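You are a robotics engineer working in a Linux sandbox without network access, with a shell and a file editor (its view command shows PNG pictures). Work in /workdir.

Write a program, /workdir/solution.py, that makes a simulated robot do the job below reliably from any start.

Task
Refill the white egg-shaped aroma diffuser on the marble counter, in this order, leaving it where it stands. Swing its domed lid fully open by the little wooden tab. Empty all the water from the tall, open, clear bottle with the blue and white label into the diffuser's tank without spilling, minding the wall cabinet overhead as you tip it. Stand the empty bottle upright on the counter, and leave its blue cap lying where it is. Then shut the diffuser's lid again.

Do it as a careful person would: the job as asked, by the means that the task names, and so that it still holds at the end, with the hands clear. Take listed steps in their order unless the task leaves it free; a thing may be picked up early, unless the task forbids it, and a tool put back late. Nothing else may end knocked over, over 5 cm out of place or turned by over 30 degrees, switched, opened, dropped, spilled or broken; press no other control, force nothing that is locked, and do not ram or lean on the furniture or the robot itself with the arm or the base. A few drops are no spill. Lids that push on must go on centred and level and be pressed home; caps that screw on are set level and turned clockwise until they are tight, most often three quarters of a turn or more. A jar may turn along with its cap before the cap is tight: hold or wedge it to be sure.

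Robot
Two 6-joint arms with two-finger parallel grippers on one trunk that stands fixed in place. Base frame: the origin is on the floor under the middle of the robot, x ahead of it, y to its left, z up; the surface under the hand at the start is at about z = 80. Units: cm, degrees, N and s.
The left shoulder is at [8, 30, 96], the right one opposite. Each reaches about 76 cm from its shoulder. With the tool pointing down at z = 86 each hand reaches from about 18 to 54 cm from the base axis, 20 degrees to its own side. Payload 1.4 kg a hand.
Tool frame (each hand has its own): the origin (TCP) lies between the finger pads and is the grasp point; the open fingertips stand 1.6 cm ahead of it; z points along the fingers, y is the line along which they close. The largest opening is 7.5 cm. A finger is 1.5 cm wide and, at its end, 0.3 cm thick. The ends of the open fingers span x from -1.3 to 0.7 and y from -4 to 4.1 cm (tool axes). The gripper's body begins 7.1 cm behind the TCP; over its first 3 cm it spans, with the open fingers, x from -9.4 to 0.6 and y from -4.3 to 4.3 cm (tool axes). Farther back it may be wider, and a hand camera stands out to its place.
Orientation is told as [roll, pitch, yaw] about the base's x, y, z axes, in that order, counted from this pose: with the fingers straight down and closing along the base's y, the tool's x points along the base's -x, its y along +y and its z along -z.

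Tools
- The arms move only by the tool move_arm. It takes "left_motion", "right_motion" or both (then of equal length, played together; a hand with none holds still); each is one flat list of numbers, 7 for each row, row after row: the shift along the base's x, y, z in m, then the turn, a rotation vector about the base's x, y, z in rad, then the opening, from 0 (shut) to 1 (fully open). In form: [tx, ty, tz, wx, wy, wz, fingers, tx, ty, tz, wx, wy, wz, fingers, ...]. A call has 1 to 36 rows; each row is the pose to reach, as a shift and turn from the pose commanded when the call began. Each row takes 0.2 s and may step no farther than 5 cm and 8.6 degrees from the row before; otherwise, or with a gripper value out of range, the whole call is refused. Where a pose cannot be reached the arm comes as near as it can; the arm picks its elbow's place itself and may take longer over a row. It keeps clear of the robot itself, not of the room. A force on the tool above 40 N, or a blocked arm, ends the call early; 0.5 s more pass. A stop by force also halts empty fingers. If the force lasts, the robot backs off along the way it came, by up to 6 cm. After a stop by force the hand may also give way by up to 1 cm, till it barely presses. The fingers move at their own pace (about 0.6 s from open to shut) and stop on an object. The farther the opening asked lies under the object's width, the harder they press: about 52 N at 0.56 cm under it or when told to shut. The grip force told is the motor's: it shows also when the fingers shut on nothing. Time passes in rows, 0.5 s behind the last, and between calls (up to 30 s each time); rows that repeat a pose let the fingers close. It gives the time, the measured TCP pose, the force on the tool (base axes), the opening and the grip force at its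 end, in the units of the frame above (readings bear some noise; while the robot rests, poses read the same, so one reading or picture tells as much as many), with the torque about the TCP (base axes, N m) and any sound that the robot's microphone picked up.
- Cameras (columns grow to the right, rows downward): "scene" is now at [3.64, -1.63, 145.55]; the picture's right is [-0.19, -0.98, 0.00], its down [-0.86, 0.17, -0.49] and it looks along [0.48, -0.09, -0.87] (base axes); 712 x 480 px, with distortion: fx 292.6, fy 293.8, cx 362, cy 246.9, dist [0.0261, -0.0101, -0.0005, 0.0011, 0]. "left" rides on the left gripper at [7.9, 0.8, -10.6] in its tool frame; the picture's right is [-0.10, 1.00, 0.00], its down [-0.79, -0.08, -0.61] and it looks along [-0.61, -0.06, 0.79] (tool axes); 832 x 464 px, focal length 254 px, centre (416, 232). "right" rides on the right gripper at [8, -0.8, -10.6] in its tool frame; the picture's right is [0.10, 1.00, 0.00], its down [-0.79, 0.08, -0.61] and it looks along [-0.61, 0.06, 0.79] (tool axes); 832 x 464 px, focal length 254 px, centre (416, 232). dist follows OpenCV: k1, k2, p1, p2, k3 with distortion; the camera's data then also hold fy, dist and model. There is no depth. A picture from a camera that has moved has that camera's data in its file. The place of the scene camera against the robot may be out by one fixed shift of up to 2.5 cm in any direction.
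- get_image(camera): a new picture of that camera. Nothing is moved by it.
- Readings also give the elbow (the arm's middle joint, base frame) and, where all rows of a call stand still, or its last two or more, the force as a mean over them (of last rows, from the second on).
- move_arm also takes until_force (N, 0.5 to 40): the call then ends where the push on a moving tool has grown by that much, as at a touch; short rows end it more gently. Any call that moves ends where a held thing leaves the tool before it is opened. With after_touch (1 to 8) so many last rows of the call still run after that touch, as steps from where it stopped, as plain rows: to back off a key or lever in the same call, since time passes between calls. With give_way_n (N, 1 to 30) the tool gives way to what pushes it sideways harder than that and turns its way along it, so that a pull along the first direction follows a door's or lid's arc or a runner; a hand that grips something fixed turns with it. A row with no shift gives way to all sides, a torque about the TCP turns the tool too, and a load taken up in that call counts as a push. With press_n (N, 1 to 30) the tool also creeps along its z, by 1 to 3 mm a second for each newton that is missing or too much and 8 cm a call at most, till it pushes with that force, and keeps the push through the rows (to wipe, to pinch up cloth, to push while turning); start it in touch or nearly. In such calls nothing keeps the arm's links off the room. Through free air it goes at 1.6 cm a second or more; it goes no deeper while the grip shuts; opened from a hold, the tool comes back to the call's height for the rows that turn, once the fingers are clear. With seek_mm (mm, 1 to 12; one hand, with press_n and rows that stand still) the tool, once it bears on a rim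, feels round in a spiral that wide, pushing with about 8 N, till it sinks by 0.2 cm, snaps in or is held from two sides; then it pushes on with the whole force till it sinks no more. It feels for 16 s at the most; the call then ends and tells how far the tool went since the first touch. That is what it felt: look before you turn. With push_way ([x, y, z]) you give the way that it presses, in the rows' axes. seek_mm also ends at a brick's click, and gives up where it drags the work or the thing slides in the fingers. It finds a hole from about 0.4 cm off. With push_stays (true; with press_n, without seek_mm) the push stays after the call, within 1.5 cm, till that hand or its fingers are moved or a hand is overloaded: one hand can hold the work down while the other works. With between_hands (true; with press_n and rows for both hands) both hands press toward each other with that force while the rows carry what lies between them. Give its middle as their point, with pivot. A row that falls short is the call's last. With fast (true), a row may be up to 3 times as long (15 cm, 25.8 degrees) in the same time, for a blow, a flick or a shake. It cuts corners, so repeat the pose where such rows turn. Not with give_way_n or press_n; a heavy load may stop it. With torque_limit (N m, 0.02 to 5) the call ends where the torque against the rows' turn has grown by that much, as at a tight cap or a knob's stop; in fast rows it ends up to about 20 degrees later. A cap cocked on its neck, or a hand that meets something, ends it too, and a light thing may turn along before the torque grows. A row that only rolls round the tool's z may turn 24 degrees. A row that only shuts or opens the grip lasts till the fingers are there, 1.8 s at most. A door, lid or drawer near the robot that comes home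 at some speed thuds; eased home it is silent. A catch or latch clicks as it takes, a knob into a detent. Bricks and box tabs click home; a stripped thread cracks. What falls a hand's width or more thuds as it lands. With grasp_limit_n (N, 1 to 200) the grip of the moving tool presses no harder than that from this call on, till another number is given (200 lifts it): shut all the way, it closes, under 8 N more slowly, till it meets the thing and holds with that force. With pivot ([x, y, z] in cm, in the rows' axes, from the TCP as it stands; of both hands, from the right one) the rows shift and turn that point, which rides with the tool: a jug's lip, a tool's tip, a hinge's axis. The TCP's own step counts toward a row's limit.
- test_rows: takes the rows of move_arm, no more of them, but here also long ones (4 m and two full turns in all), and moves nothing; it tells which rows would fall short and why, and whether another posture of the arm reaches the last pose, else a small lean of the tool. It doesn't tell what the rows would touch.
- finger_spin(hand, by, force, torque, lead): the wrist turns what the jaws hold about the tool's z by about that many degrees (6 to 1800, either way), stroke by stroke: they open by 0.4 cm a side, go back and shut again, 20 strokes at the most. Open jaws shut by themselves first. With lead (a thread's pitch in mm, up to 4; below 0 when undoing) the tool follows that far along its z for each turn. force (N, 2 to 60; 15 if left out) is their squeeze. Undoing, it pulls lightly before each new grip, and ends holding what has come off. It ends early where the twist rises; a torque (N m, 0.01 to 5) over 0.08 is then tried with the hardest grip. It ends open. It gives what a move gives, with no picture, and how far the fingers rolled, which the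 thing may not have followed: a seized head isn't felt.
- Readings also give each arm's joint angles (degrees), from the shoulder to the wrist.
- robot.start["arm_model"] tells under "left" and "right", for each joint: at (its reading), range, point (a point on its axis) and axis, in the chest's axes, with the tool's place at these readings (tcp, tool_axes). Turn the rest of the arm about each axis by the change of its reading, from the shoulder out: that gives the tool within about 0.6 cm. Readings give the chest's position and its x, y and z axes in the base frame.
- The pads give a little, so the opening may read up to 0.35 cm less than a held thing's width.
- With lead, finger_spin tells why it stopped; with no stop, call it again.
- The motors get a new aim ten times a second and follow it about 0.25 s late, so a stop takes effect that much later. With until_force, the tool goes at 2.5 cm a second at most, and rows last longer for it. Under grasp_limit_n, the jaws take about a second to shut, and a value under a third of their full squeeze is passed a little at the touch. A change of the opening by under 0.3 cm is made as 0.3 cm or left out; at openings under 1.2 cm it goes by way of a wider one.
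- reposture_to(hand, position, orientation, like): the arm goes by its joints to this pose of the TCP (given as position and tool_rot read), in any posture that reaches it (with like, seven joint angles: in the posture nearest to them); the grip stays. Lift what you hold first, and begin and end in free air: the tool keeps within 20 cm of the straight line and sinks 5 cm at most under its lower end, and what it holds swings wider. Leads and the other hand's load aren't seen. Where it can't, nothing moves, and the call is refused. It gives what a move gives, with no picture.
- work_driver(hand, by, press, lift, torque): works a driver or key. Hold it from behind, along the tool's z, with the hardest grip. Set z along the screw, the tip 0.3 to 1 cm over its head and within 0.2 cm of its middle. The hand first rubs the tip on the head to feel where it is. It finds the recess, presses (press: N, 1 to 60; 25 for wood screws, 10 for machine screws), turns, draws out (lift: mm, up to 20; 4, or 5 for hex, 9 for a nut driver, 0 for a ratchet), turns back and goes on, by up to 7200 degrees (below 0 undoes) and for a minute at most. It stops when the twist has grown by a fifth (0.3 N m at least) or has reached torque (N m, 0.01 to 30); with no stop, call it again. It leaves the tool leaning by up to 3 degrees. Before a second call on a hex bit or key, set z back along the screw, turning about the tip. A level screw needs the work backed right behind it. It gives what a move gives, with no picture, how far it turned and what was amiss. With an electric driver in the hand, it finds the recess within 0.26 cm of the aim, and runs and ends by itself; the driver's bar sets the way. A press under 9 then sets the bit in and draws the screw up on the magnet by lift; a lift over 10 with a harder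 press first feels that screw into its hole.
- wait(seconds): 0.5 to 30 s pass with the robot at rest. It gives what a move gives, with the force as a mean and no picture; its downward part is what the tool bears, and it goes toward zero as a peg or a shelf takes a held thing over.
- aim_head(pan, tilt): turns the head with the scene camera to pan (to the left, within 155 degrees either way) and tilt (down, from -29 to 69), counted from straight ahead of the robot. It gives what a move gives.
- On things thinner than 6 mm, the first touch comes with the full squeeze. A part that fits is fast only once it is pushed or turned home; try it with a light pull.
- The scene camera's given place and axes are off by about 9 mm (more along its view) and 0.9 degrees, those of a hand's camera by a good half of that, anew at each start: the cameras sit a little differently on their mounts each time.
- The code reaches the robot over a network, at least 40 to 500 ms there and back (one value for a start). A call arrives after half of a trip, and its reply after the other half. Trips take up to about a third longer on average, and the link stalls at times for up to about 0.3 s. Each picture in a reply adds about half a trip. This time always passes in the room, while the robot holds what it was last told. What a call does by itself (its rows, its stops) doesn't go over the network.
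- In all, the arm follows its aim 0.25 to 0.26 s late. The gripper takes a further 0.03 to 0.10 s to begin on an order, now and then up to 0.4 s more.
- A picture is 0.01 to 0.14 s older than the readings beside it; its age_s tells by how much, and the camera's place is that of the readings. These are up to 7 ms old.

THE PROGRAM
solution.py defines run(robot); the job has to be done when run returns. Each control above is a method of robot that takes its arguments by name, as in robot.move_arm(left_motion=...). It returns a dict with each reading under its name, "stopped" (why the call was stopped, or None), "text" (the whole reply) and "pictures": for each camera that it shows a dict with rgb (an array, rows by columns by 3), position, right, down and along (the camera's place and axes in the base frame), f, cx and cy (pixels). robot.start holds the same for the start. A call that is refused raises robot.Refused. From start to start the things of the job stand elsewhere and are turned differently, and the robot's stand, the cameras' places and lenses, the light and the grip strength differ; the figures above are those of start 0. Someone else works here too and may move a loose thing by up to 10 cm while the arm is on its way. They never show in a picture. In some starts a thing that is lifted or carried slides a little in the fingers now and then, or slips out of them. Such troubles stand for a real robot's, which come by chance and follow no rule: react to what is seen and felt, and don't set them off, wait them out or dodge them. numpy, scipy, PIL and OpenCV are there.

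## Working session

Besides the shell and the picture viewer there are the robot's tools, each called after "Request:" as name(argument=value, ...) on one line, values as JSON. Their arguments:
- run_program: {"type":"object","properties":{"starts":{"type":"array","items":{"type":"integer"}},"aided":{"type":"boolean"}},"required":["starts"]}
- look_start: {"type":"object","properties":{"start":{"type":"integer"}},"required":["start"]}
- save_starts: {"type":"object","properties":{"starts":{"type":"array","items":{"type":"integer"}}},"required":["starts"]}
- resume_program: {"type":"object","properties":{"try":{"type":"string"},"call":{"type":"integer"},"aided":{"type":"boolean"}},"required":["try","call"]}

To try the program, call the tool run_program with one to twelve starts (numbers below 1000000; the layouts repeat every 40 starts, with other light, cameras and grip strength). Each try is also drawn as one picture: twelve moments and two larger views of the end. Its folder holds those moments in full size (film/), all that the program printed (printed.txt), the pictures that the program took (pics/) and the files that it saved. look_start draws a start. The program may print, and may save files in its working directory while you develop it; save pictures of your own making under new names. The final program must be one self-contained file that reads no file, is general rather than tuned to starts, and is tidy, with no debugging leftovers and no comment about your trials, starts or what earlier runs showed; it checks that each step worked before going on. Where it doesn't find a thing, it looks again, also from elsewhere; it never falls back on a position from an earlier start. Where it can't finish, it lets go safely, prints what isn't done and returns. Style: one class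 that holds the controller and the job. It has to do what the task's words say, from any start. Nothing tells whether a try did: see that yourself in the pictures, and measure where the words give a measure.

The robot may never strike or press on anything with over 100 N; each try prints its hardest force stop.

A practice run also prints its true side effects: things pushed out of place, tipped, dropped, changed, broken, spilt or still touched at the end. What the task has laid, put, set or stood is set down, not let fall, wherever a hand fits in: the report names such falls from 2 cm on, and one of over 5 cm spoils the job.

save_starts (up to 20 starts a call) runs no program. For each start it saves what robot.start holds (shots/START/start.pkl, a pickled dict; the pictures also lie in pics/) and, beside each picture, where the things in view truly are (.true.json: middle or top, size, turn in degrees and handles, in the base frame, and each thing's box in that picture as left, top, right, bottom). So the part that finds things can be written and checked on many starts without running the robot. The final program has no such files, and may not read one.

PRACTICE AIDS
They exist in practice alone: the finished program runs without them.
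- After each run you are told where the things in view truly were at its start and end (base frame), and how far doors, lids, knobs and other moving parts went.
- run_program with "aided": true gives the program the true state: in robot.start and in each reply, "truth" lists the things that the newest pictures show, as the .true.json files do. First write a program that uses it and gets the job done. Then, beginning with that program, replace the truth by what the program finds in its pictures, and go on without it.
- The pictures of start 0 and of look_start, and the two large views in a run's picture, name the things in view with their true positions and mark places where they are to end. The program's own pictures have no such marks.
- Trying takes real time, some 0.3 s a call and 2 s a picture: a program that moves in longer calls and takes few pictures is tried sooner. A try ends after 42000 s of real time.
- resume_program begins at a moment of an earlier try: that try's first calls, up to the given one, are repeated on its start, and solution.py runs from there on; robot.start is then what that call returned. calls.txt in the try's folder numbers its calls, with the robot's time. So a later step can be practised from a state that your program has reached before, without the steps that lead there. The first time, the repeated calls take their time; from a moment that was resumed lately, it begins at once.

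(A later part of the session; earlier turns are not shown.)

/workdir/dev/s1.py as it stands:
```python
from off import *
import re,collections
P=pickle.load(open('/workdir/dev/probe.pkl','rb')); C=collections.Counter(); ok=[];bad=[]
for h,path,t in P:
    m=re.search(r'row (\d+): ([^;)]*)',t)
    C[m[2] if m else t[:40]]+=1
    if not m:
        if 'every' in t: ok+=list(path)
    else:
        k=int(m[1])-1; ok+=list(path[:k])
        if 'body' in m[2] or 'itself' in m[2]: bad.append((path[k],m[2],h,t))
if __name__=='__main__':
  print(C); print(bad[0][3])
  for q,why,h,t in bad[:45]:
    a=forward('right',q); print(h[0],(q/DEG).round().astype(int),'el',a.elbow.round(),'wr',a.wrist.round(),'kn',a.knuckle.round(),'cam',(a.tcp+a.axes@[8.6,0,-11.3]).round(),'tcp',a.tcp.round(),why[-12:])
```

```bash
cd /workdir && cat src/40_job.py; cat dev/x_common.py dev/x3.py
```

```text
    # ------------------------------------------------------------------ getting about and looking

    def go(self, hand, goal):
        """Take an empty hand to a posture."""
        if np.abs(goal - self.joints[hand]).max() > 2 * DEG:
            self.follow(hand, self.route(hand, self.joints[hand], goal, np.full(6, 14 * DEG)))

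    def withdraw(self, hand, rest=REST):
        """Get an empty hand out from among the things and back to its rest."""
        q = self.joints[hand]
        if self.gaps(hand, q) < 1:
            self.follow(hand, self.shifted(hand, q, self.way_out(hand, q, 6.0), [0.5, 1]), 4.0)
        self.go(hand, rest)
        self.grip(hand, 0)

    def draw_back(self):
        """Learn enough of the room to leave the start, and lift the hands off the counter."""
        self.read(self.robot.aim_head(pan=LOOKS[0][0], tilt=LOOKS[0][1]))
        view = self.view("scene")
        self.search_walls(view)
        for name in THINGS:
            self.search(view, name)
        for hand in HANDS:
            self.follow(hand, self.shifted(hand, self.joints[hand], 9 * UP, [0.25, 0.5, 0.75, 1]))
            self.grip(hand, 0)

    def locate(self, name, views):
        """Find a thing in any of some pictures, where it was or elsewhere."""
        return any([self.track(view, name) for view in views]) or any(self.search(view, name) for view in views)

    def survey(self):
        """With the hands at rest, find the diffuser, its lid's angle, the bottle, the walls and all else that stands about."""
        pan, tilt, turned = LOOKS[self.setbacks % len(LOOKS)]
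        for hand in HANDS:
            self.withdraw(hand, REST + np.radians(turned))
        self.read(self.robot.aim_head(pan=pan, tilt=tilt))
        views = [self.view(camera) for camera in CAMERAS]
        for name in THINGS:
            if not (self.track(views[0], name) or self.locate(name, views[1:]) or self.search(views[0], name)):
                raise Trouble(f"the {name} is not to be seen")
        if self.lid_touched:
            self.reset("lid", self.search_lid(views, self.get("diffuser")[5:], np.radians(np.arange(-2, 110)))[1], [3 * DEG])
        self.search_walls(views[0])
        for view in views:
            self.track(view, "diffuser")
        self.map_clutter(views)
        self.note("survey", "right")

    def confirm(self, name, *cameras):
        """Make sure, by the first camera that shows it, that a thing is still where it was."""
        place, views = getattr(self, name)()[0], []
        for camera in cameras:
            views.append(self.view(camera))
            if self.track(views[-1], name):
                if np.linalg.norm(getattr(self, name)()[0] - place) < 2:
                    return
                break
        else:
            any(self.search(view, name) for view in views + [self.view("scene")])
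        raise Trouble(f"the {name} is not where it was")

    def close_in(self, hand, name, posture, tolerance):
        """Go to a posture that hangs on where a thing is, looking at the thing till the hand is there."""
        for _ in range(3):
            self.follow(hand, posture(), 4.0)
            self.settle(hand, posture())
            self.confirm(name, hand, "scene")
            self.note("close in", hand, 0, posture())
            if self.miss(hand, posture()) < tolerance:
                return

    # ------------------------------------------------------------------ the lid

    def swing_lid(self, end):
        """Push the lid by its tab, with shut fingertips, till it is fully open or shut."""
        plan = self.plan_swing(self.get("lid")[0], end)
        hand = plan.hand
        self.note("plan", plan)
        if plan.cost > FEASIBLE:
            raise Trouble("the tab is out of reach")

        def at_tab():
            return self.swing_postures(plan, self.get("lid"), -0.5)[0]

        shift = self.way_out(hand, at_tab())
        self.go(hand, self.shifted(hand, at_tab(), shift, 1))
        self.confirm("diffuser", hand, "scene")
        for share, tolerance in ((0.45, 0.4), (0, 0.22)):
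            self.close_in(hand, "diffuser", lambda: self.shifted(hand, at_tab(), shift, share), tolerance)
        self.lid_touched = True
        angles = np.linspace(self.get("lid")[0], end + plan.way * 3 * DEG, 25)
        for k, stretch in enumerate(np.split(self.swing_postures(plan, angles[1:]), 12)):
            self.follow(hand, stretch, 4.0)
            self.note_sag(hand)
            self.reset("lid", np.clip(angles[2 * k + 2], 0, LID_OPEN), [3 * DEG])
            self.note("swing", hand, angles[2 * k + 2] / DEG, stretch[-1])
        self.loosen("diffuser", 0.25 * NUDGE["diffuser"])
        self.follow(hand, at_tab(), 4.0)
        self.follow(hand, self.shifted(hand, at_tab(), self.way_out(hand, at_tab()), [0.5, 1]), 4.0)

    def open_lid(self):
        self.swing_lid(LID_OPEN)

    def shut_lid(self):
        self.swing_lid(0.0)

    # ------------------------------------------------------------------ the bottle

    def take_bottle(self):
        """Take the bottle with the hand and grip that also suit the pour, and lift it."""
        best = SimpleNamespace(cost=FEASIBLE, hand=None)
        for hand in HANDS:
            for held in map(self.held_by, GRIPS):
                (cost,), (heading,) = self.standing_costs(hand, held, self.bottle()[0][None, :2])
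                if cost + 1 < best.cost:
                    cost += self.plan_pour(hand, held).cost
                    if cost < best.cost:
                        best = SimpleNamespace(cost=cost, hand=hand, held=held, heading=heading)
        self.note("plan", best)
        if best.hand is None:
            raise Trouble("no hand can both take and pour the bottle")
        hand, axes = best.hand, about(2, best.heading)
        self.grip(hand, FULL_OPENING)
        self.go(hand, self.beside(hand, best.held, self.bottle()[0], axes, 1))
        self.confirm("bottle", hand, "scene")
        for share, tolerance in ((0.55, 0.4), (0, 0.35)):
            self.close_in(hand, "bottle", lambda: self.beside(hand, best.held, self.bottle()[0], axes, share), tolerance)
        self.grip(hand, 0, grasp_limit_n=SQUEEZE)
        self.read(self.robot.wait(seconds=0.5))
        tcp, tool = self.tool(hand)
        self.home = self.bottle()[0]
        self.holder, self.grip_axes = hand, tool.T @ axes
        self.reset("bottle", [*((self.home - tcp) @ tool), 0, 0], [0.3, 0.3, 0.3, 2 * DEG, 2 * DEG])
        self.check_hold()
        self.lift_to(self.home + LIFT * UP, best.heading)
        self.check_hold()
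        self.note("lifted", hand)

    def check_hold(self):
        """Make sure that the bottle is in the fingers, and see how it sits there."""
        hand = self.holder
        if abs(self.width[hand] - 2 * BOTTLE_RADIUS) > 1.5:
            self.let_go()
            raise Trouble("the bottle is not in the fingers")
        self.loosen("bottle", 0.2 * SLIP)
        if not self.track(self.view(hand), "bottle"):
            self.loosen("bottle", SLIP)
            raise Trouble("the bottle sits differently in the fingers")

    def let_go(self):
        hand, place = self.holder, self.bottle()[0]
        self.holder = None
        self.reset("bottle", [*place[:2], 0, 0, 0], np.multiply(BOTTLE_SPREAD, [0.2, 0.2, 1, 1, 1]))
        self.grip(hand, FULL_OPENING)
        self.sag[hand] = np.zeros(6)

    def lift_to(self, foot, heading, settle=True):
        """Raise or lower the bottle, upright, on a straight line."""
        hand = self.holder
        path = self.holding(hand, self.bottle_in_hand(), np.linspace(self.bottle()[0], foot, 4)[1:], about(2, heading))
        self.follow(hand, path, 3.0)
        if settle:
            self.settle(hand, path[-1], 0.25)

    def carry(self, foot, heading):
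        """Take the bottle, upright, to a place."""
        hand, held, (start, axes) = self.holder, self.bottle_in_hand(), self.bottle()
        path = self.route(hand, np.r_[start, math.atan2(axes[1, 0], axes[0, 0])], np.r_[foot, heading], [5, 5, 4, 0.25],
                          lambda p: self.holding(hand, held, p[..., :3], about(2, p[..., 3])))
        self.follow(hand, path, 8.0)
        self.check_hold()

    def pour(self):
        """Tip the bottle over the tank, stage by stage, till it has drained, and right it again."""
        hand = self.holder
        self.check_hold()
        plan = self.plan_pour(hand, self.bottle_in_hand())
        self.note("plan", plan)
        if plan.cost > FEASIBLE:
            self.stand_bottle()
            raise Trouble("the bottle can't be poured as it is held")

        def postures(at):
            return self.pour_postures(hand, self.bottle_in_hand(), along(POUR, at), along(plan.choices, at))

        arm = self.arm(hand, postures([0])[0])
        self.carry(arm.tcp + arm.axes @ self.bottle_in_hand()[0], plan.choices[0, 0])
        self.confirm("diffuser", hand, "scene", OTHER[hand])
        reached, stops = 0.0, np.linspace(0, 1, len(POUR))
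        try:
            for stop, stage in zip(stops[1:], POUR[1:]):
                path = postures(np.linspace(reached, stop, 5)[1:])
                self.follow(hand, path, 6.0 if stage[0] < 60 * DEG else 3.0)
                reached = stop
                self.settle(hand, path[-1], 0.45)
                self.check_hold()
                self.note("pour", hand, stage[0] / DEG, path[-1])
            self.read(self.robot.wait(seconds=3))
            self.emptied = True
        finally:
            if self.holder:
                self.follow(hand, postures(np.linspace(reached, 0, 41)), 9.0)

    def stand_bottle(self):
        """Set the bottle down upright, where it stood or else on the nearest free spot, and draw the fingers off it."""
        hand = self.holder
        self.check_hold()
        foot, heading = self.choose_spot(hand)
        self.carry(foot + LIFT * UP, heading)
        self.lift_to(foot + 1.2 * UP, heading)
        self.check_hold()
        self.lift_to(foot - 0.25 * UP, heading, settle=False)
        self.note("down", hand)
        held = self.bottle_in_hand()
        self.let_go()
        self.follow(hand, self.beside(hand, held, self.bottle()[0], about(2, heading), [0.25, 0.5, 0.75, 1]), 4.0)
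        self.confirm("bottle", hand, "scene")
        self.note("stood", hand)

    def choose_spot(self, hand):
        places = self.home[:2] + grid(*[np.arange(-18, 19, 3.0)] * 2).reshape(-1, 2)
        balls = np.column_stack([places, np.full(len(places), COUNTER)])[:, None] + BOTTLE_BALLS[:, :3]
        plan = self.plan_swing(LID_OPEN, 0.0, bottle=False)
        centres, radii = self.spheres(self.arm(plan.hand, self.swing_postures(plan, plan.angles)), 0)
        sweep = (np.linalg.norm(balls[:, :, None, None] - centres, axis=-1) - radii).min((2, 3))
        room = (np.minimum(self.from_clutter(balls) + 2, self.from_diffuser(balls)) - BOTTLE_BALLS[:, 3]).min(1)
        room = np.minimum(room, places[:, 0] - self.get("wall")[0] + COUNTER_DEPTH - BOTTLE_RADIUS + 2)
        costs, headings = self.standing_costs(hand, self.bottle_in_hand(), places)
        away = np.linalg.norm(places - self.home[:2], axis=1)
        costs += shortfall(room - 1, 3.0) + 2 * np.maximum(4 - (sweep - BOTTLE_BALLS[:, 3]).min(1), 0) ** 2 + 0.3 * away + 3 * (away > 0)
        best = np.argmin(costs)
        return np.r_[places[best], COUNTER], headings[best]

    # ------------------------------------------------------------------ the job

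    def next_step(self):
        angle = self.get("lid")[0]
        if self.holder:
            return self.stand_bottle if self.emptied else self.pour
        if not self.emptied:
            return self.take_bottle if angle > OPEN_ENOUGH else self.open_lid
        return self.shut_lid if angle > SHUT_ENOUGH else None

    def refill(self):
        """Take step after step, each chosen by what is seen, till the job is done or has failed too often."""
        self.draw_back()
        for _ in range(20):
            try:
                if not self.holder:
                    self.survey()
                step = self.next_step()
                if step is None:
                    return
                step()
            except (Trouble, self.robot.Refused) as trouble:
                print(f"Setback: {trouble}.")
                self.setbacks += 1
                if self.setbacks > 3:
                    break
        print("not done")


import pickle
np.set_printoptions(precision=2, suppress=True, linewidth=170)
class Rec:
    def __init__(s, robot): s.r=robot; s.start=robot.start; s.Refused=robot.Refused; s.log=[('start',{},robot.start)]; s.T={}; s.take(robot.start); s.last=robot.start; s.i=0
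    def take(s,rep):
        for t in rep.get('truth',[]): s.T[t['name']]=t
    def __getattr__(s,n):
        f=getattr(s.r,n)
        def g(**kw):
            rep=f(**kw); s.log.append((n,kw,rep)); s.take(rep); s.i+=1
            if 'clock' in rep: s.last=rep
            if rep.get('stopped'): print('  STOPPED',s.i,n,rep['stopped'])
            if 'leant' in rep['text'] or 'out of reach' in rep['text']: print('  TEXT',s.i,rep['text'][:200])
            return rep
        return g
    def save(s): pickle.dump(s.log,open('log.pkl','wb'))
class Dev(DiffuserRefill):
    log=[]; hook=None
    def say(j,*a): j.log.append('[%d] '%getattr(j.robot,'i',0)+' '.join(map(str,a)))
    def note(j,tag,*a):
        rb=j.robot; T=rb.T
        if j.hook: j.hook(tag,*a)
        if tag in('mask','map'): return
        if tag=='lid search':
            p,s=a; return j.say(tag,(p[s.argmax()]/DEG).round(),'%.2f'%s.max())
        if tag in('track','search'):
            v,name,f=a; return j.say(tag,v.camera,name,'%d/%d'%(f.found[name],f.due[name]),'tab %d/%d'%(f.found['tab'],f.due['tab']),'' if j.shows(f,name) else 'NO')
        if tag=='plan':
            p=a[0]; return j.say(tag,getattr(p,'hand',''),'%.1f'%p.cost,(p.turns[[0,-1]]/DEG).round().tolist() if hasattr(p,'turns') else (p.choices[[0,7,10]]/[DEG,DEG,1,1]).round().tolist() if hasattr(p,'choices') else (p.held[0].round(1),round(p.heading/DEG)) if p.hand else '')
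        h,val,goal=(list(a)+[0,None])[:3] if len(a)==1 else a
        f,A=j.bottle(); lag='' if goal is None else 'miss %s'%(forward(h,j.joints[h]).tcp-forward(h,goal).tcp).round(1)
        D=T.get('aroma diffuser',{}); B=T.get('distilled water bottle',{})
        j.say(tag,h[0],'%.0f'%val,'lid',T.get('aroma diffuser lid',{}).get('now'),'/%.0f'%(j.get('lid')[0]/DEG),'D',D.get('centre'),D.get('tilt'),'/',j.diffuser()[0][:2].round(1),
              'B',B.get('centre'),B.get('tilt'),'/',(f+9.4*A[:,2]).round(1),'%.0f'%(math.acos(min(A[2,2],1))/DEG),'w',j.width[h],lag,'wall %.1f %.1f'%(j.get('wall')[0],j.side_wall) if tag=='survey' else '')
def run(robot):
    rb=Rec(robot); j=Dev(rb); j.log=[]
    try: j.refill()
    finally: rb.save(); open('notes.txt','w').write('\n'.join(j.log)+'\n'); open('prog.txt','w').write(open('solution.py').read())
```

```bash
cd /workdir && sed -n 268,296p src/10_vision.py; cat dev/off.py dev/p1.py dev/p4.py dev/rep.py; ls dev runs
```

```text
    def drawn(self, view, model, x, ahead=0.0):
        return self.project(view, self.camera_pose(view, x), self.placed(self.frames(view, x), model, ahead))

    def normals(self, view, model, x):
        pixels = self.drawn(view, model, x)
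        along = unit(self.drawn(view, model, x, 0.02) - pixels)
        return pixels, np.column_stack([along[:, 1], -along[:, 0]])

    def find_edges(self, view, model, pixels, normals, reach):
        """For each outline point, how far along its normal its kind of edge lies, and whether there is one."""
        offsets = np.arange(-reach, reach + 0.01, 0.5)
        line = pixels[:, None] + normals[:, None] * offsets[:, None]

        def at(channel, shift):
            return self.sample(channel, line + shift * normals[:, None])

        warmer = at(view.warmth, 1.2) - at(view.warmth, -1.2)
        strength = np.choose(model.kind[:, None], [
            -warmer, warmer, (at(view.warmth, -3) + at(view.warmth, 3)) / 2 - at(view.warmth, 0),
            2 * np.abs(at(view.light, 1) - at(view.light, -1)) + np.abs(warmer),
            3 * np.abs(at(view.green, 1.2) - at(view.green, -1.2)),
            (at(view.grey, 1) - at(view.grey, -1)) / 150 * (at(view.grey, -3) < 110)])
        rows = np.arange(len(pixels))
        best = np.clip(np.argmax(strength * (1 - 0.3 * (offsets / reach) ** 2), 1), 1, len(offsets) - 2)
        before, peak, after = (strength[rows, best + k] for k in (-1, 0, 1))
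        curve = np.minimum(before - 2 * peak + after, -1e-6)
        shift = offsets[best] + 0.5 * np.clip(0.5 * (before - after) / curve, -1, 1)
        found = (peak > np.where(model.kind == BLUE_LINE, 0.08, 0.13)) & (peak >= 0.97 * np.maximum(before, after))
        return shift, found & self.in_picture(view, line[rows, best])
import sys,pickle,json,time; sys.path.insert(0,'/workdir/dev'); sys.path.insert(0,'/workdir')
from core import *
from mont import mont
np.set_printoptions(precision=2,suppress=True,linewidth=170)
def truth(s):
    T={}
    for c in ['scene','left','right']:
        for t in json.load(open(f'/workdir/shots/{s}/pics/000_{c}.true.json'))['things']: T.setdefault(t['name'],t)
    return T
def job(s):
    st=pickle.load(open(f'/workdir/shots/{s}/start.pkl','rb')); return DiffuserRefill(SimpleNamespace(start=st)),st
def overlay(j,v,r,sc=1):
    im=cv2.resize(np.ascontiguousarray(v.picture['rgb'][...,::-1]),None,fx=sc,fy=sc,interpolation=cv2.INTER_CUBIC)
    for u,g in zip(j.drawn(v,r.model,r.state),r.good): cv2.circle(im,tuple(((u+.5)*sc-.5).round().astype(int).tolist()),1,(0,255,0) if g else (0,0,255),-1)
    return im
def wrap(a): return (a+180)%360-180
def ideal(s):
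    "a job whose state is the truth, with the clutter from the truth"
    from scipy.ndimage import distance_transform_edt as edt
    j,st=job(s); T=truth(s); D=T['aroma diffuser']; B=T['distilled water bottle']
    m=np.array(T['distilled water bottle cap']['centre'][:2])-[33,-20]
    j.reset('diffuser',[*D['centre'][:2],0,0,0,(D['yaw']-90)*DEG],[1]*6); j.reset('bottle',[*B['centre'][:2],0,0,0],[1]*5); j.reset('wall',80+m[0],[1]); j.side_wall=-54+m[1]
    P=grid(*[np.arange(n) for n in MAP_SIZE])+MAP_CORNER-[m[0],m[1],80]; occ=np.zeros(MAP_SIZE,bool)
    for x,y,r,h in ((50,-46.5,3.6,21.5),(70,-33.5,2.8,22.5),(66,-45.5,4.6,17),(33,-20,2,2),(58.5,41.5,11,10)): occ|=(np.hypot(P[...,0]-x,P[...,1]-y)<=r)&(P[...,2]<=h)
    occ|=(np.abs(P[...,0]-47)<=15)&(np.abs(P[...,1]-6.5)<=6)&(P[...,2]<=1); occ|=(np.abs(P[...,0]-47)<=14)&(np.abs(P[...,1]-6.5)<=2.5)&(P[...,2]<=8)
    j.clutter=edt(~occ)-0.3
    for h in HANDS: j.joints[h]=REST.copy()
    return j,T
from off import *
print(forward('right',REST).tcp)
for s in map(int,sys.argv[1:]):
    j,T=ideal(s); t0=time.time(); out='%2d D%s tab %4d B%s '%(s,j.get('diffuser')[:2].round(),wrap(j.get('diffuser')[5]/DEG),j.get('bottle')[:2].round())
    for a,b in ((0,LID_OPEN),(LID_OPEN,0)):
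        p=j.plan_swing(a,b,False); pb=j.plan_swing(a,b,True) if a==0 else p
        d=[j.on_tab(tool_axes(*t[None].T),an,p.way)[1][0] for t,an in zip(p.turns,p.angles)]
        out+='| %s %.1f (%s %.1f) d0 %.2f dmax %.2f %s>%s '%(p.hand[0],p.cost,pb.hand[0],pb.cost,d[0],max(d),(p.turns[0]/DEG).round().astype(int),(p.turns[-1]/DEG).round().astype(int))
    print(out,'%.0fs'%(time.time()-t0),flush=True)
from off import *
G=[(0,11.8),(7,10.4),(13,9.1),(18,7.8),(22,6.9)]
for s in map(int,sys.argv[1:]):
    j,T=ideal(s); j.state[j.part['lid']]=LID_OPEN; out='%2d D%s tab %4d B%s w%.0f'%(s,j.get('diffuser')[:2].round(),wrap(j.get('diffuser')[5]/DEG),j.get('bottle')[:2].round(),j.get('wall')[0])
    for h in HANDS:
      out+=' |'+h[0]
      for g in G:
        held=j.held_by((g[0]*DEG,g[1])); (c,),(hd,)=j.standing_costs(h,held,j.bottle()[0][None,:2])
        if h=='left' and c>50: out+=' -'; continue
        p=j.plan_pour(h,held)
        out+=' %s+%s'%('X' if c>50 else '%.0f'%c,'X' if p.cost>50 else '%.0f(%d,%.0f,%.0f)'%(p.cost,p.choices[8,1]/DEG,p.choices[6:,2].max(),np.abs(p.choices[6:,3]).max()))
    print(out,flush=True)
"replay a run's log through the solution.py that made it (or the present one)"
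import sys,pickle,importlib.util,numpy as np,cv2
sys.path.insert(0,'/workdir'); from mont import mont
np.set_printoptions(precision=2,suppress=True,linewidth=170)
class End(Exception): pass
class Fake:
    Refused=type('Refused',(Exception,),{})
    def __init__(s,run,upto=1e9): s.L=pickle.load(open(f'/workdir/runs/{run}/log.pkl','rb')); s.start=s.L[0][2]; s.i=0; s.upto=upto; s.T={}; s.take(s.start); s.hook=None
    def take(s,rep):
        for t in rep.get('truth',[]): s.T[t['name']]=t
    def save(s): pass
    def __getattr__(s,n):
        def g(**kw):
            if s.hook: s.hook(s.i,n,kw)
            s.i+=1
            if s.i>=min(len(s.L),s.upto+1): raise End
            m,k,r=s.L[s.i]
            if m!=n: print('DIVERGED at',s.i,m,n); raise End
            s.take(r); return r
        return g
def load(path='/workdir/solution.py'):
    sp=importlib.util.spec_from_file_location('sol',path); m=importlib.util.module_from_spec(sp); sp.loader.exec_module(m); return m
def overlay(j,v,r,sc=1):
    im=cv2.resize(np.ascontiguousarray(v.picture['rgb'][...,::-1]),None,fx=sc,fy=sc,interpolation=cv2.INTER_CUBIC)
    for u,g in zip(j.drawn(v,r.model,r.state),r.good): cv2.circle(im,tuple(((u+.5)*sc-.5).round().astype(int).tolist()),1,(0,255,0) if g else (0,0,255),-1)
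    return im
dev:
an.py
c1.py
c2.py
cal.pkl
core.py
e1.py
e2.py
e3.py
e4.py
e5.py
e6.py
f1.py
key.py
kin.py
lv.py
lv2.py
o1.py
o2.py
o3.py
o4.py
off.py
p1.py
p2.py
p3.py
p4.py
probe.pkl
pv.py
r1.py
r2.py
rep.py
s1.py
s2.py
snap.py
state_015_start8.pkl
t1.py
t2.py
t3.py
t4.py
t5.py
t6.py
t7.py
t8.py
trk.py
x1.py
x2.py
x3.py
x4.py
x5.py
x6.py
x_common.py

runs:
003_start0
004_start2
004_start26
004_start30
005_start22
006_start30
007_start30
008_start110
008_start30
008_start70
009_start47
009_start7
010_start30
011_start22
011_start30
012_start22
012_start30
012_start33
013_start26
014_start9
015_start8
016_start8
017_start8
018_start8
019_start8
020_start20
```

```bash
cd /workdir && cat dev/x5.py ex.sh dev/s2.py; cat runs/012_start22/notes.txt | cut -c1-230 | head -120
```

```text
# ---- experiment: resumed pour. KEY rows: tilt, short, height, aside, heading, side, seconds to get there
def run(robot):
    rb=Rec(robot); j=Dev(rb); j.log=[]; vars(j).update(pickle.load(open('/workdir/dev/state_%s.pkl'%STATE,'rb'))); j.read(robot.start); h=j.holder
    K=np.array(KEY,float)
    def post(k):
        return j.pour_postures(h,j.bottle_in_hand(),np.stack([k[...,0]*DEG,k[...,1],k[...,2]],-1),np.stack([k[...,4]*DEG,k[...,5]*DEG,0*k[...,0],k[...,3]],-1))
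    print('gaps',j.gaps(h,post(K),angle=LID_OPEN).round(1),'room',(joint_room(post(K))/DEG).round())
    j.follow(h,post(K[0]),3.0); j.settle(h,post(K[0]),.25); j.check_hold()
    for a,b in zip(K[:-1],K[1:]):
        n=max(1,round(b[6]/.2)); rows=post(np.linspace(a,b,n+1)[1:]); lead=j.command[h]-j.sag[h]-post(a)
        for row,step in zip(rows,np.diff(rows,axis=0,prepend=post(a)[None])):
            lead=np.clip(lead+4*step,-JOINT_FRICTION,JOINT_FRICTION); row+=j.sag[h]+lead
        j.send(h,rows); rb.get_image(camera='left'); j.note('pour',h,b[0],post(b)); j.note_sag(h)
    rb.wait(seconds=3); rb.get_image(camera='left'); j.note('pour',h,200,post(b))
    rb.save(); open('notes.txt','w').write('\n'.join(j.log)+'\n')
#!/bin/bash
cd /workdir; echo "STATE='$1'; KEY=$2" > dev/key.py; ./build.sh dev/x_common.py dev/x3.py dev/key.py dev/x5.py
from s1 import *
from scipy.optimize import minimize
B=np.array([b[0] for b in bad]+[np.radians([60.7,-8.5,148.6,-0.3,151.5,43.3]),np.radians([67.1,52.2,114.1,-71.6,147.2,93.3]),np.radians([69.1,53.6,109.2,-64.8,147.6,92.9])]); O=np.array(ok)
cb,r=DiffuserRefill.spheres(forward('right',B),7.5); co,_=DiffuserRefill.spheres(forward('right',O),7.5)
for c in (cb,co): c[...,1]=np.abs(c[...,1])
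near=((co[...,0]-r<24)&(co[...,2]-r<103)).any(1)|((co[...,0]-r<12)&(co[...,1]-r<10)).any(1); co=co[near]; print(len(co))
def gap(c,p,each=False):
    d=[]
    for x1,y0,y1,z1 in p.reshape(-1,4): 
        lo=np.array([-2,y0,0]); hi=np.array([x1,y1,z1]); d.append((box_distance((lo+hi)/2,(hi-lo)/2,c)-r).min(1))
    return np.array(d) if each else np.min(d,0)
def f(p): return 6*(np.maximum(gap(cb,p)+.3,0)**1.5).sum()+np.minimum(np.maximum(-gap(co,p),0),3).sum()
p=np.array([12,24,36,99, 15,-5,6,94, 5,-5,4,140, 14,-5,38,88.])
p=np.array([11.2,26,33,100.5,-1.6,-5,5,140,16.5,-5,43,86.1])
print(p.reshape(-1,4),f(p)); g=gap(cb,p); print(np.sort(g)[-12:],g[-3:],np.bincount(gap(cb,p,True).argmin(0)),np.percentile(g,[5,25,50])); g=gap(co,p); print((g<0).sum(),(g<-1).sum(),(g<-2).sum())
# which ball is nearest in the stops, and how near the same ball comes in clear postures
def each(c,p):
    return np.min([box_distance((np.array([-2,y0,0])+[x1,y1,z1])/2,(np.array([x1,y1,z1])-[-2,y0,0])/2,c)-r for x1,y0,y1,z1 in p.reshape(-1,4)],0)
eb,eo=each(cb,p),each(co,p)
for k in range(len(r)):
    m=eb.argmin(1)==k
    if m.any() or eo[:,k].min()<0: print(k,r[k],m.sum(),eb[m,k].max(initial=-9).round(1),'clear down to',eo[:,k].min().round(1))
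[2] search scene bottle 91/115 tab 0/0 
[2] lid search [166.   0.] 0.31
[2] search scene diffuser 42/46 tab 10/12 
[12] track scene bottle 91/115 tab 10/12 
[12] track scene diffuser 41/44 tab 10/12 
[12] track scene diffuser 41/44 tab 10/12 
[12] track right diffuser 48/55 tab 11/13 
[12] track left diffuser 62/70 tab 14/16 
[12] survey r 0 lid -0.0 /0 D [65.0, -13.1, 85.5] 0 / [ 66.  -13.2] B [38.0, -12.4, 89.4] 0 / [ 38.6 -12.4  89.4] 0 w 0.0  wall 81.2 -56.5
[12] plan right 0.1 [[16.0, 0.0, 96.0], [8.0, 8.0, 84.0]]
[14] track right diffuser 92/101 tab 2/3 
[19] track right diffuser 105/116 tab 6/6 
[19] close in r 0 lid -0.0 /-0 D [65.0, -13.1, 85.5] 0 / [ 65.6 -13. ] B [38.0, -12.3, 89.4] 0 / [ 38.4 -12.3  89.4] 0 w 0.0 miss [ 0.   0.1 -0. ] 
[22] track right diffuser 123/141 tab 21/21 
[22] close in r 0 lid -0.0 /-0 D [65.0, -13.1, 85.5] 0 / [ 65.5 -13.2] B [38.0, -12.3, 89.4] 0 / [ 38.3 -12.4  89.4] 0 w 0.0 miss [ 0.2  0.2 -0.2] 
[27] track right diffuser 114/144 tab 16/18 
[27] close in r 0 lid -0.0 /-0 D [65.0, -13.1, 85.5] 0 / [ 65.5 -13.2] B [38.0, -12.3, 89.4] 0 / [ 38.3 -12.4  89.4] 0 w 0.0 miss [-0.  -0.   0.2] 
[28] swing r 9 lid 4.2 /9 D [65.0, -13.1, 85.5] 0 / [ 65.5 -13.2] B [38.0, -12.3, 89.4] 0 / [ 38.3 -12.4  89.4] 0 w 0.0 miss [-0.1 -0.2 -0.7] 
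[29] swing r 18 lid 16.4 /18 D [65.0, -13.1, 85.5] 0 / [ 65.5 -13.2] B [38.0, -12.3, 89.4] 0 / [ 38.3 -12.4  89.4] 0 w 0.0 miss [-0.1  0.  -0. ] 
[30] swing r 27 lid 26.1 /27 D [65.0, -13.1, 85.5] 0 / [ 65.5 -13.2] B [38.0, -12.3, 89.4] 0 / [ 38.3 -12.4  89.4] 0 w 0.0 miss [ 0.1 -0.1  0.1] 
[31] swing r 36 lid 35.8 /36 D [65.0, -13.1, 85.5] 0 / [ 65.5 -13.2] B [38.0, -12.3, 89.4] 0 / [ 38.3 -12.4  89.4] 0 w 0.0 miss [ 0.  -0.   0.3] 
[32] swing r 45 lid 43.7 /45 D [65.0, -13.1, 85.5] 0 / [ 65.5 -13.2] B [38.0, -12.3, 89.4] 0 / [ 38.3 -12.4  89.4] 0 w 0.0 miss [-0.1 -0.   0.7] 
[33] swing r 54 lid 43.7 /54 D [65.0, -13.1, 85.5] 0 / [ 65.5 -13.2] B [38.0, -12.3, 89.4] 0 / [ 38.3 -12.4  89.4] 0 w 0.0 miss [ 0.  -0.1  0.9] 
[34] swing r 63 lid 43.7 /63 D [65.0, -13.1, 85.5] 0 / [ 65.5 -13.2] B [38.0, -12.3, 89.4] 0 / [ 38.3 -12.4  89.4] 0 w 0.0 miss [ 0.  -0.1 -0. ] 
[35] swing r 72 lid 43.7 /72 D [65.0, -13.1, 85.5] 0 / [ 65.5 -13.2] B [38.0, -12.3, 89.4] 0 / [ 38.3 -12.4  89.4] 0 w 0.0 miss [ 0.1 -0.   0. ] 
[36] swing r 81 lid 43.7 /81 D [65.0, -13.1, 85.5] 0 / [ 65.5 -13.2] B [38.0, -12.3, 89.4] 0 / [ 38.3 -12.4  89.4] 0 w 0.0 miss [-0.1  0.  -0. ] 
[37] swing r 90 lid 43.7 /90 D [65.0, -13.1, 85.5] 0 / [ 65.5 -13.2] B [38.0, -12.3, 89.4] 0 / [ 38.3 -12.4  89.4] 0 w 0.0 miss [ 0.  -0.1 -0.1] 
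[38] swing r 99 lid 43.7 /99 D [65.0, -13.1, 85.5] 0 / [ 65.5 -13.2] B [38.0, -12.3, 89.4] 0 / [ 38.3 -12.4  89.4] 0 w 0.0 miss [ 0.  -0.1 -0. ] 
[39] swing r 108 lid 43.7 /105 D [65.0, -13.1, 85.5] 0 / [ 65.5 -13.2] B [38.0, -12.3, 89.4] 0 / [ 38.3 -12.4  89.4] 0 w 0.0 miss [ 0.1 -0.2 -0.2] 
[46] track scene bottle 90/116 tab 0/13 
[46] track scene diffuser 40/54 tab 0/13 
[46] lid search [165.  44.] 1.45
[46] track scene diffuser 55/56 tab 9/9 
[46] track right diffuser 63/70 tab 7/13 
[46] track left diffuser 60/74 tab 7/16 
[46] survey r 0 lid 43.7 /44 D [65.0, -13.1, 85.5] 0 / [ 65.5 -13.2] B [38.0, -12.3, 89.4] 0 / [ 38.2 -12.4  89.4] 0 w 0.0  wall 80.5 -55.5
[46] plan right 0.0 [[24.0, -8.0, 0.0], [24.0, -8.0, -12.0]]
[48] track right diffuser 80/96 tab 25/41 
[53] track right diffuser 77/95 tab 27/45 
[53] close in r 0 lid 43.7 /44 D [65.0, -13.1, 85.5] 0 / [ 65.6 -13.2] B [38.0, -12.3, 89.4] 0 / [ 38.3 -12.4  89.4] 0 w 0.0 miss [-0.   0.1  0.1] 
[58] track right diffuser 63/70 tab 5/12 
[58] close in r 0 lid 43.7 /45 D [65.0, -13.1, 85.5] 0 / [ 65.6 -13.2] B [38.0, -12.3, 89.4] 0 / [ 38.3 -12.4  89.4] 0 w 0.0 miss [-0.   0.1 -0.1] 
[59] swing r 50 lid 49.7 /50 D [65.0, -13.1, 85.5] 0 / [ 65.6 -13.2] B [38.0, -12.3, 89.4] 0 / [ 38.3 -12.4  89.4] 0 w 0.0 miss [ 0.  -0.  -0.2] 
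[60] swing r 55 lid 55.0 /55 D [65.0, -13.1, 85.5] 0 / [ 65.6 -13.2] B [38.0, -12.3, 89.4] 0 / [ 38.3 -12.4  89.4] 0 w 0.0 miss [-0.  -0.   0.1] 
[61] swing r 60 lid 60.8 /60 D [65.0, -13.1, 85.5] 0 / [ 65.6 -13.2] B [38.0, -12.3, 89.4] 0 / [ 38.3 -12.4  89.4] 0 w 0.0 miss [0.  0.  0.3] 
[62] swing r 66 lid 65.3 /66 D [65.0, -13.1, 85.5] 0 / [ 65.6 -13.2] B [38.0, -12.3, 89.4] 0 / [ 38.3 -12.4  89.4] 0 w 0.0 miss [-0.   0.1  0.2] 
[63] swing r 71 lid 70.6 /71 D [65.0, -13.1, 85.5] 0 / [ 65.6 -13.2] B [38.0, -12.3, 89.4] 0 / [ 38.3 -12.4  89.4] 0 w 0.0 miss [-0.   0.1  0.2] 
[64] swing r 76 lid 75.5 /76 D [65.0, -13.1, 85.5] 0 / [ 65.6 -13.2] B [38.0, -12.3, 89.4] 0 / [ 38.3 -12.4  89.4] 0 w 0.0 miss [ 0.  0. -0.] 
[65] swing r 82 lid 81.5 /82 D [65.0, -13.1, 85.5] 0 / [ 65.6 -13.2] B [38.0, -12.3, 89.4] 0 / [ 38.3 -12.4  89.4] 0 w 0.0 miss [ 0.1 -0.  -0.1] 
[66] swing r 87 lid 86.8 /87 D [65.0, -13.1, 85.5] 0 / [ 65.6 -13.2] B [38.0, -12.3, 89.4] 0 / [ 38.3 -12.4  89.4] 0 w 0.0 miss [ 0.  -0.  -0.1] 
[67] swing r 92 lid 92.7 /92 D [65.0, -13.1, 85.5] 0 / [ 65.6 -13.2] B [38.0, -12.3, 89.4] 0 / [ 38.3 -12.4  89.4] 0 w 0.0 miss [ 0.1 -0.  -0.1] 
[68] swing r 97 lid 97.9 /97 D [65.0, -13.1, 85.5] 0 / [ 65.6 -13.2] B [38.0, -12.3, 89.4] 0 / [ 38.3 -12.4  89.4] 0 w 0.0 miss [ 0.1  0.  -0.1] 
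[69] swing r 103 lid 103.1 /103 D [65.0, -13.1, 85.5] 0 / [ 65.6 -13.2] B [38.0, -12.3, 89.4] 0 / [ 38.3 -12.4  89.4] 0 w 0.0 miss [-0.  0. -0.] 
[70] swing r 108 lid 105.0 /105 D [65.1, -13.2, 85.6] 2 / [ 65.6 -13.2] B [38.0, -12.3, 89.4] 0 / [ 38.3 -12.4  89.4] 0 w 0.0 miss [0.1 0.1 0.3] 
[77] track scene bottle 89/115 tab 8/13 
[77] track scene diffuser 62/68 tab 8/13 
[77] lid search [165. 103.] 1.15
[77] track scene diffuser 61/69 tab 6/13 
[77] track right diffuser 60/68 tab 2/9 
[77] track left diffuser 58/71 tab 3/10 
[77] survey r 0 lid 105.0 /104 D [65.0, -13.1, 85.5] 0 / [ 65.5 -13.1] B [38.0, -12.3, 89.4] 0 / [ 38.3 -12.3  89.4] 0 w 0.0  wall 80.4 -55.5
[77] plan right 2.9 (array([8.9, 0. , 2. ]), -12)
[86] track scene bottle 90/115 tab 7/14 
[86] track scene diffuser 64/73 tab 7/14 
[86] lid search [165. 105.] 0.61
[86] track scene diffuser 66/74 tab 8/14 
[86] track right diffuser 33/35 tab 0/0 
[86] track left diffuser 45/55 tab 2/8 
[86] survey r 0 lid 105.0 /106 D [65.0, -13.1, 85.5] 0 / [ 65.4 -12.9] B [38.0, -12.3, 89.4] 0 / [ 38.2 -12.3  89.4] 0 w 0.0  wall 80.3 -55.0
[86] plan right 3.0 (array([8.9, 0. , 2. ]), -12)
[95] track scene bottle 91/114 tab 8/13 
[95] track scene diffuser 61/68 tab 8/13 
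[95] lid search [165. 103.] 1.03
[95] track scene diffuser 59/66 tab 8/13 
[95] track right diffuser 60/66 tab 0/2 
[95] track left diffuser 53/64 tab 2/8 
[95] survey r 0 lid 105.0 /104 D [65.0, -13.1, 85.5] 0 / [ 65.4 -13. ] B [38.0, -12.3, 89.4] 0 / [ 38.2 -12.4  89.4] 0 w 0.0  wall 80.1 -55.0
[95] plan right 3.0 (array([8.9, 0. , 2. ]), -12)
[104] track scene bottle 89/115 tab 5/13 
[104] track scene diffuser 59/70 tab 4/13 
[104] lid search [165. 103.] 1.38
[104] track scene diffuser 60/70 tab 5/13 
[104] track right diffuser 62/72 tab 3/9 
[104] track left diffuser 60/73 tab 2/10 
[104] survey r 0 lid 105.0 /105 D [65.0, -13.1, 85.5] 0 / [ 65.3 -13. ] B [38.0, -12.3, 89.4] 0 / [ 38.1 -12.3  89.4] 0 w 0.0  wall 80.0 -55.0
[104] plan right 3.0 (array([8.9, 0. , 2. ]), -12)
```

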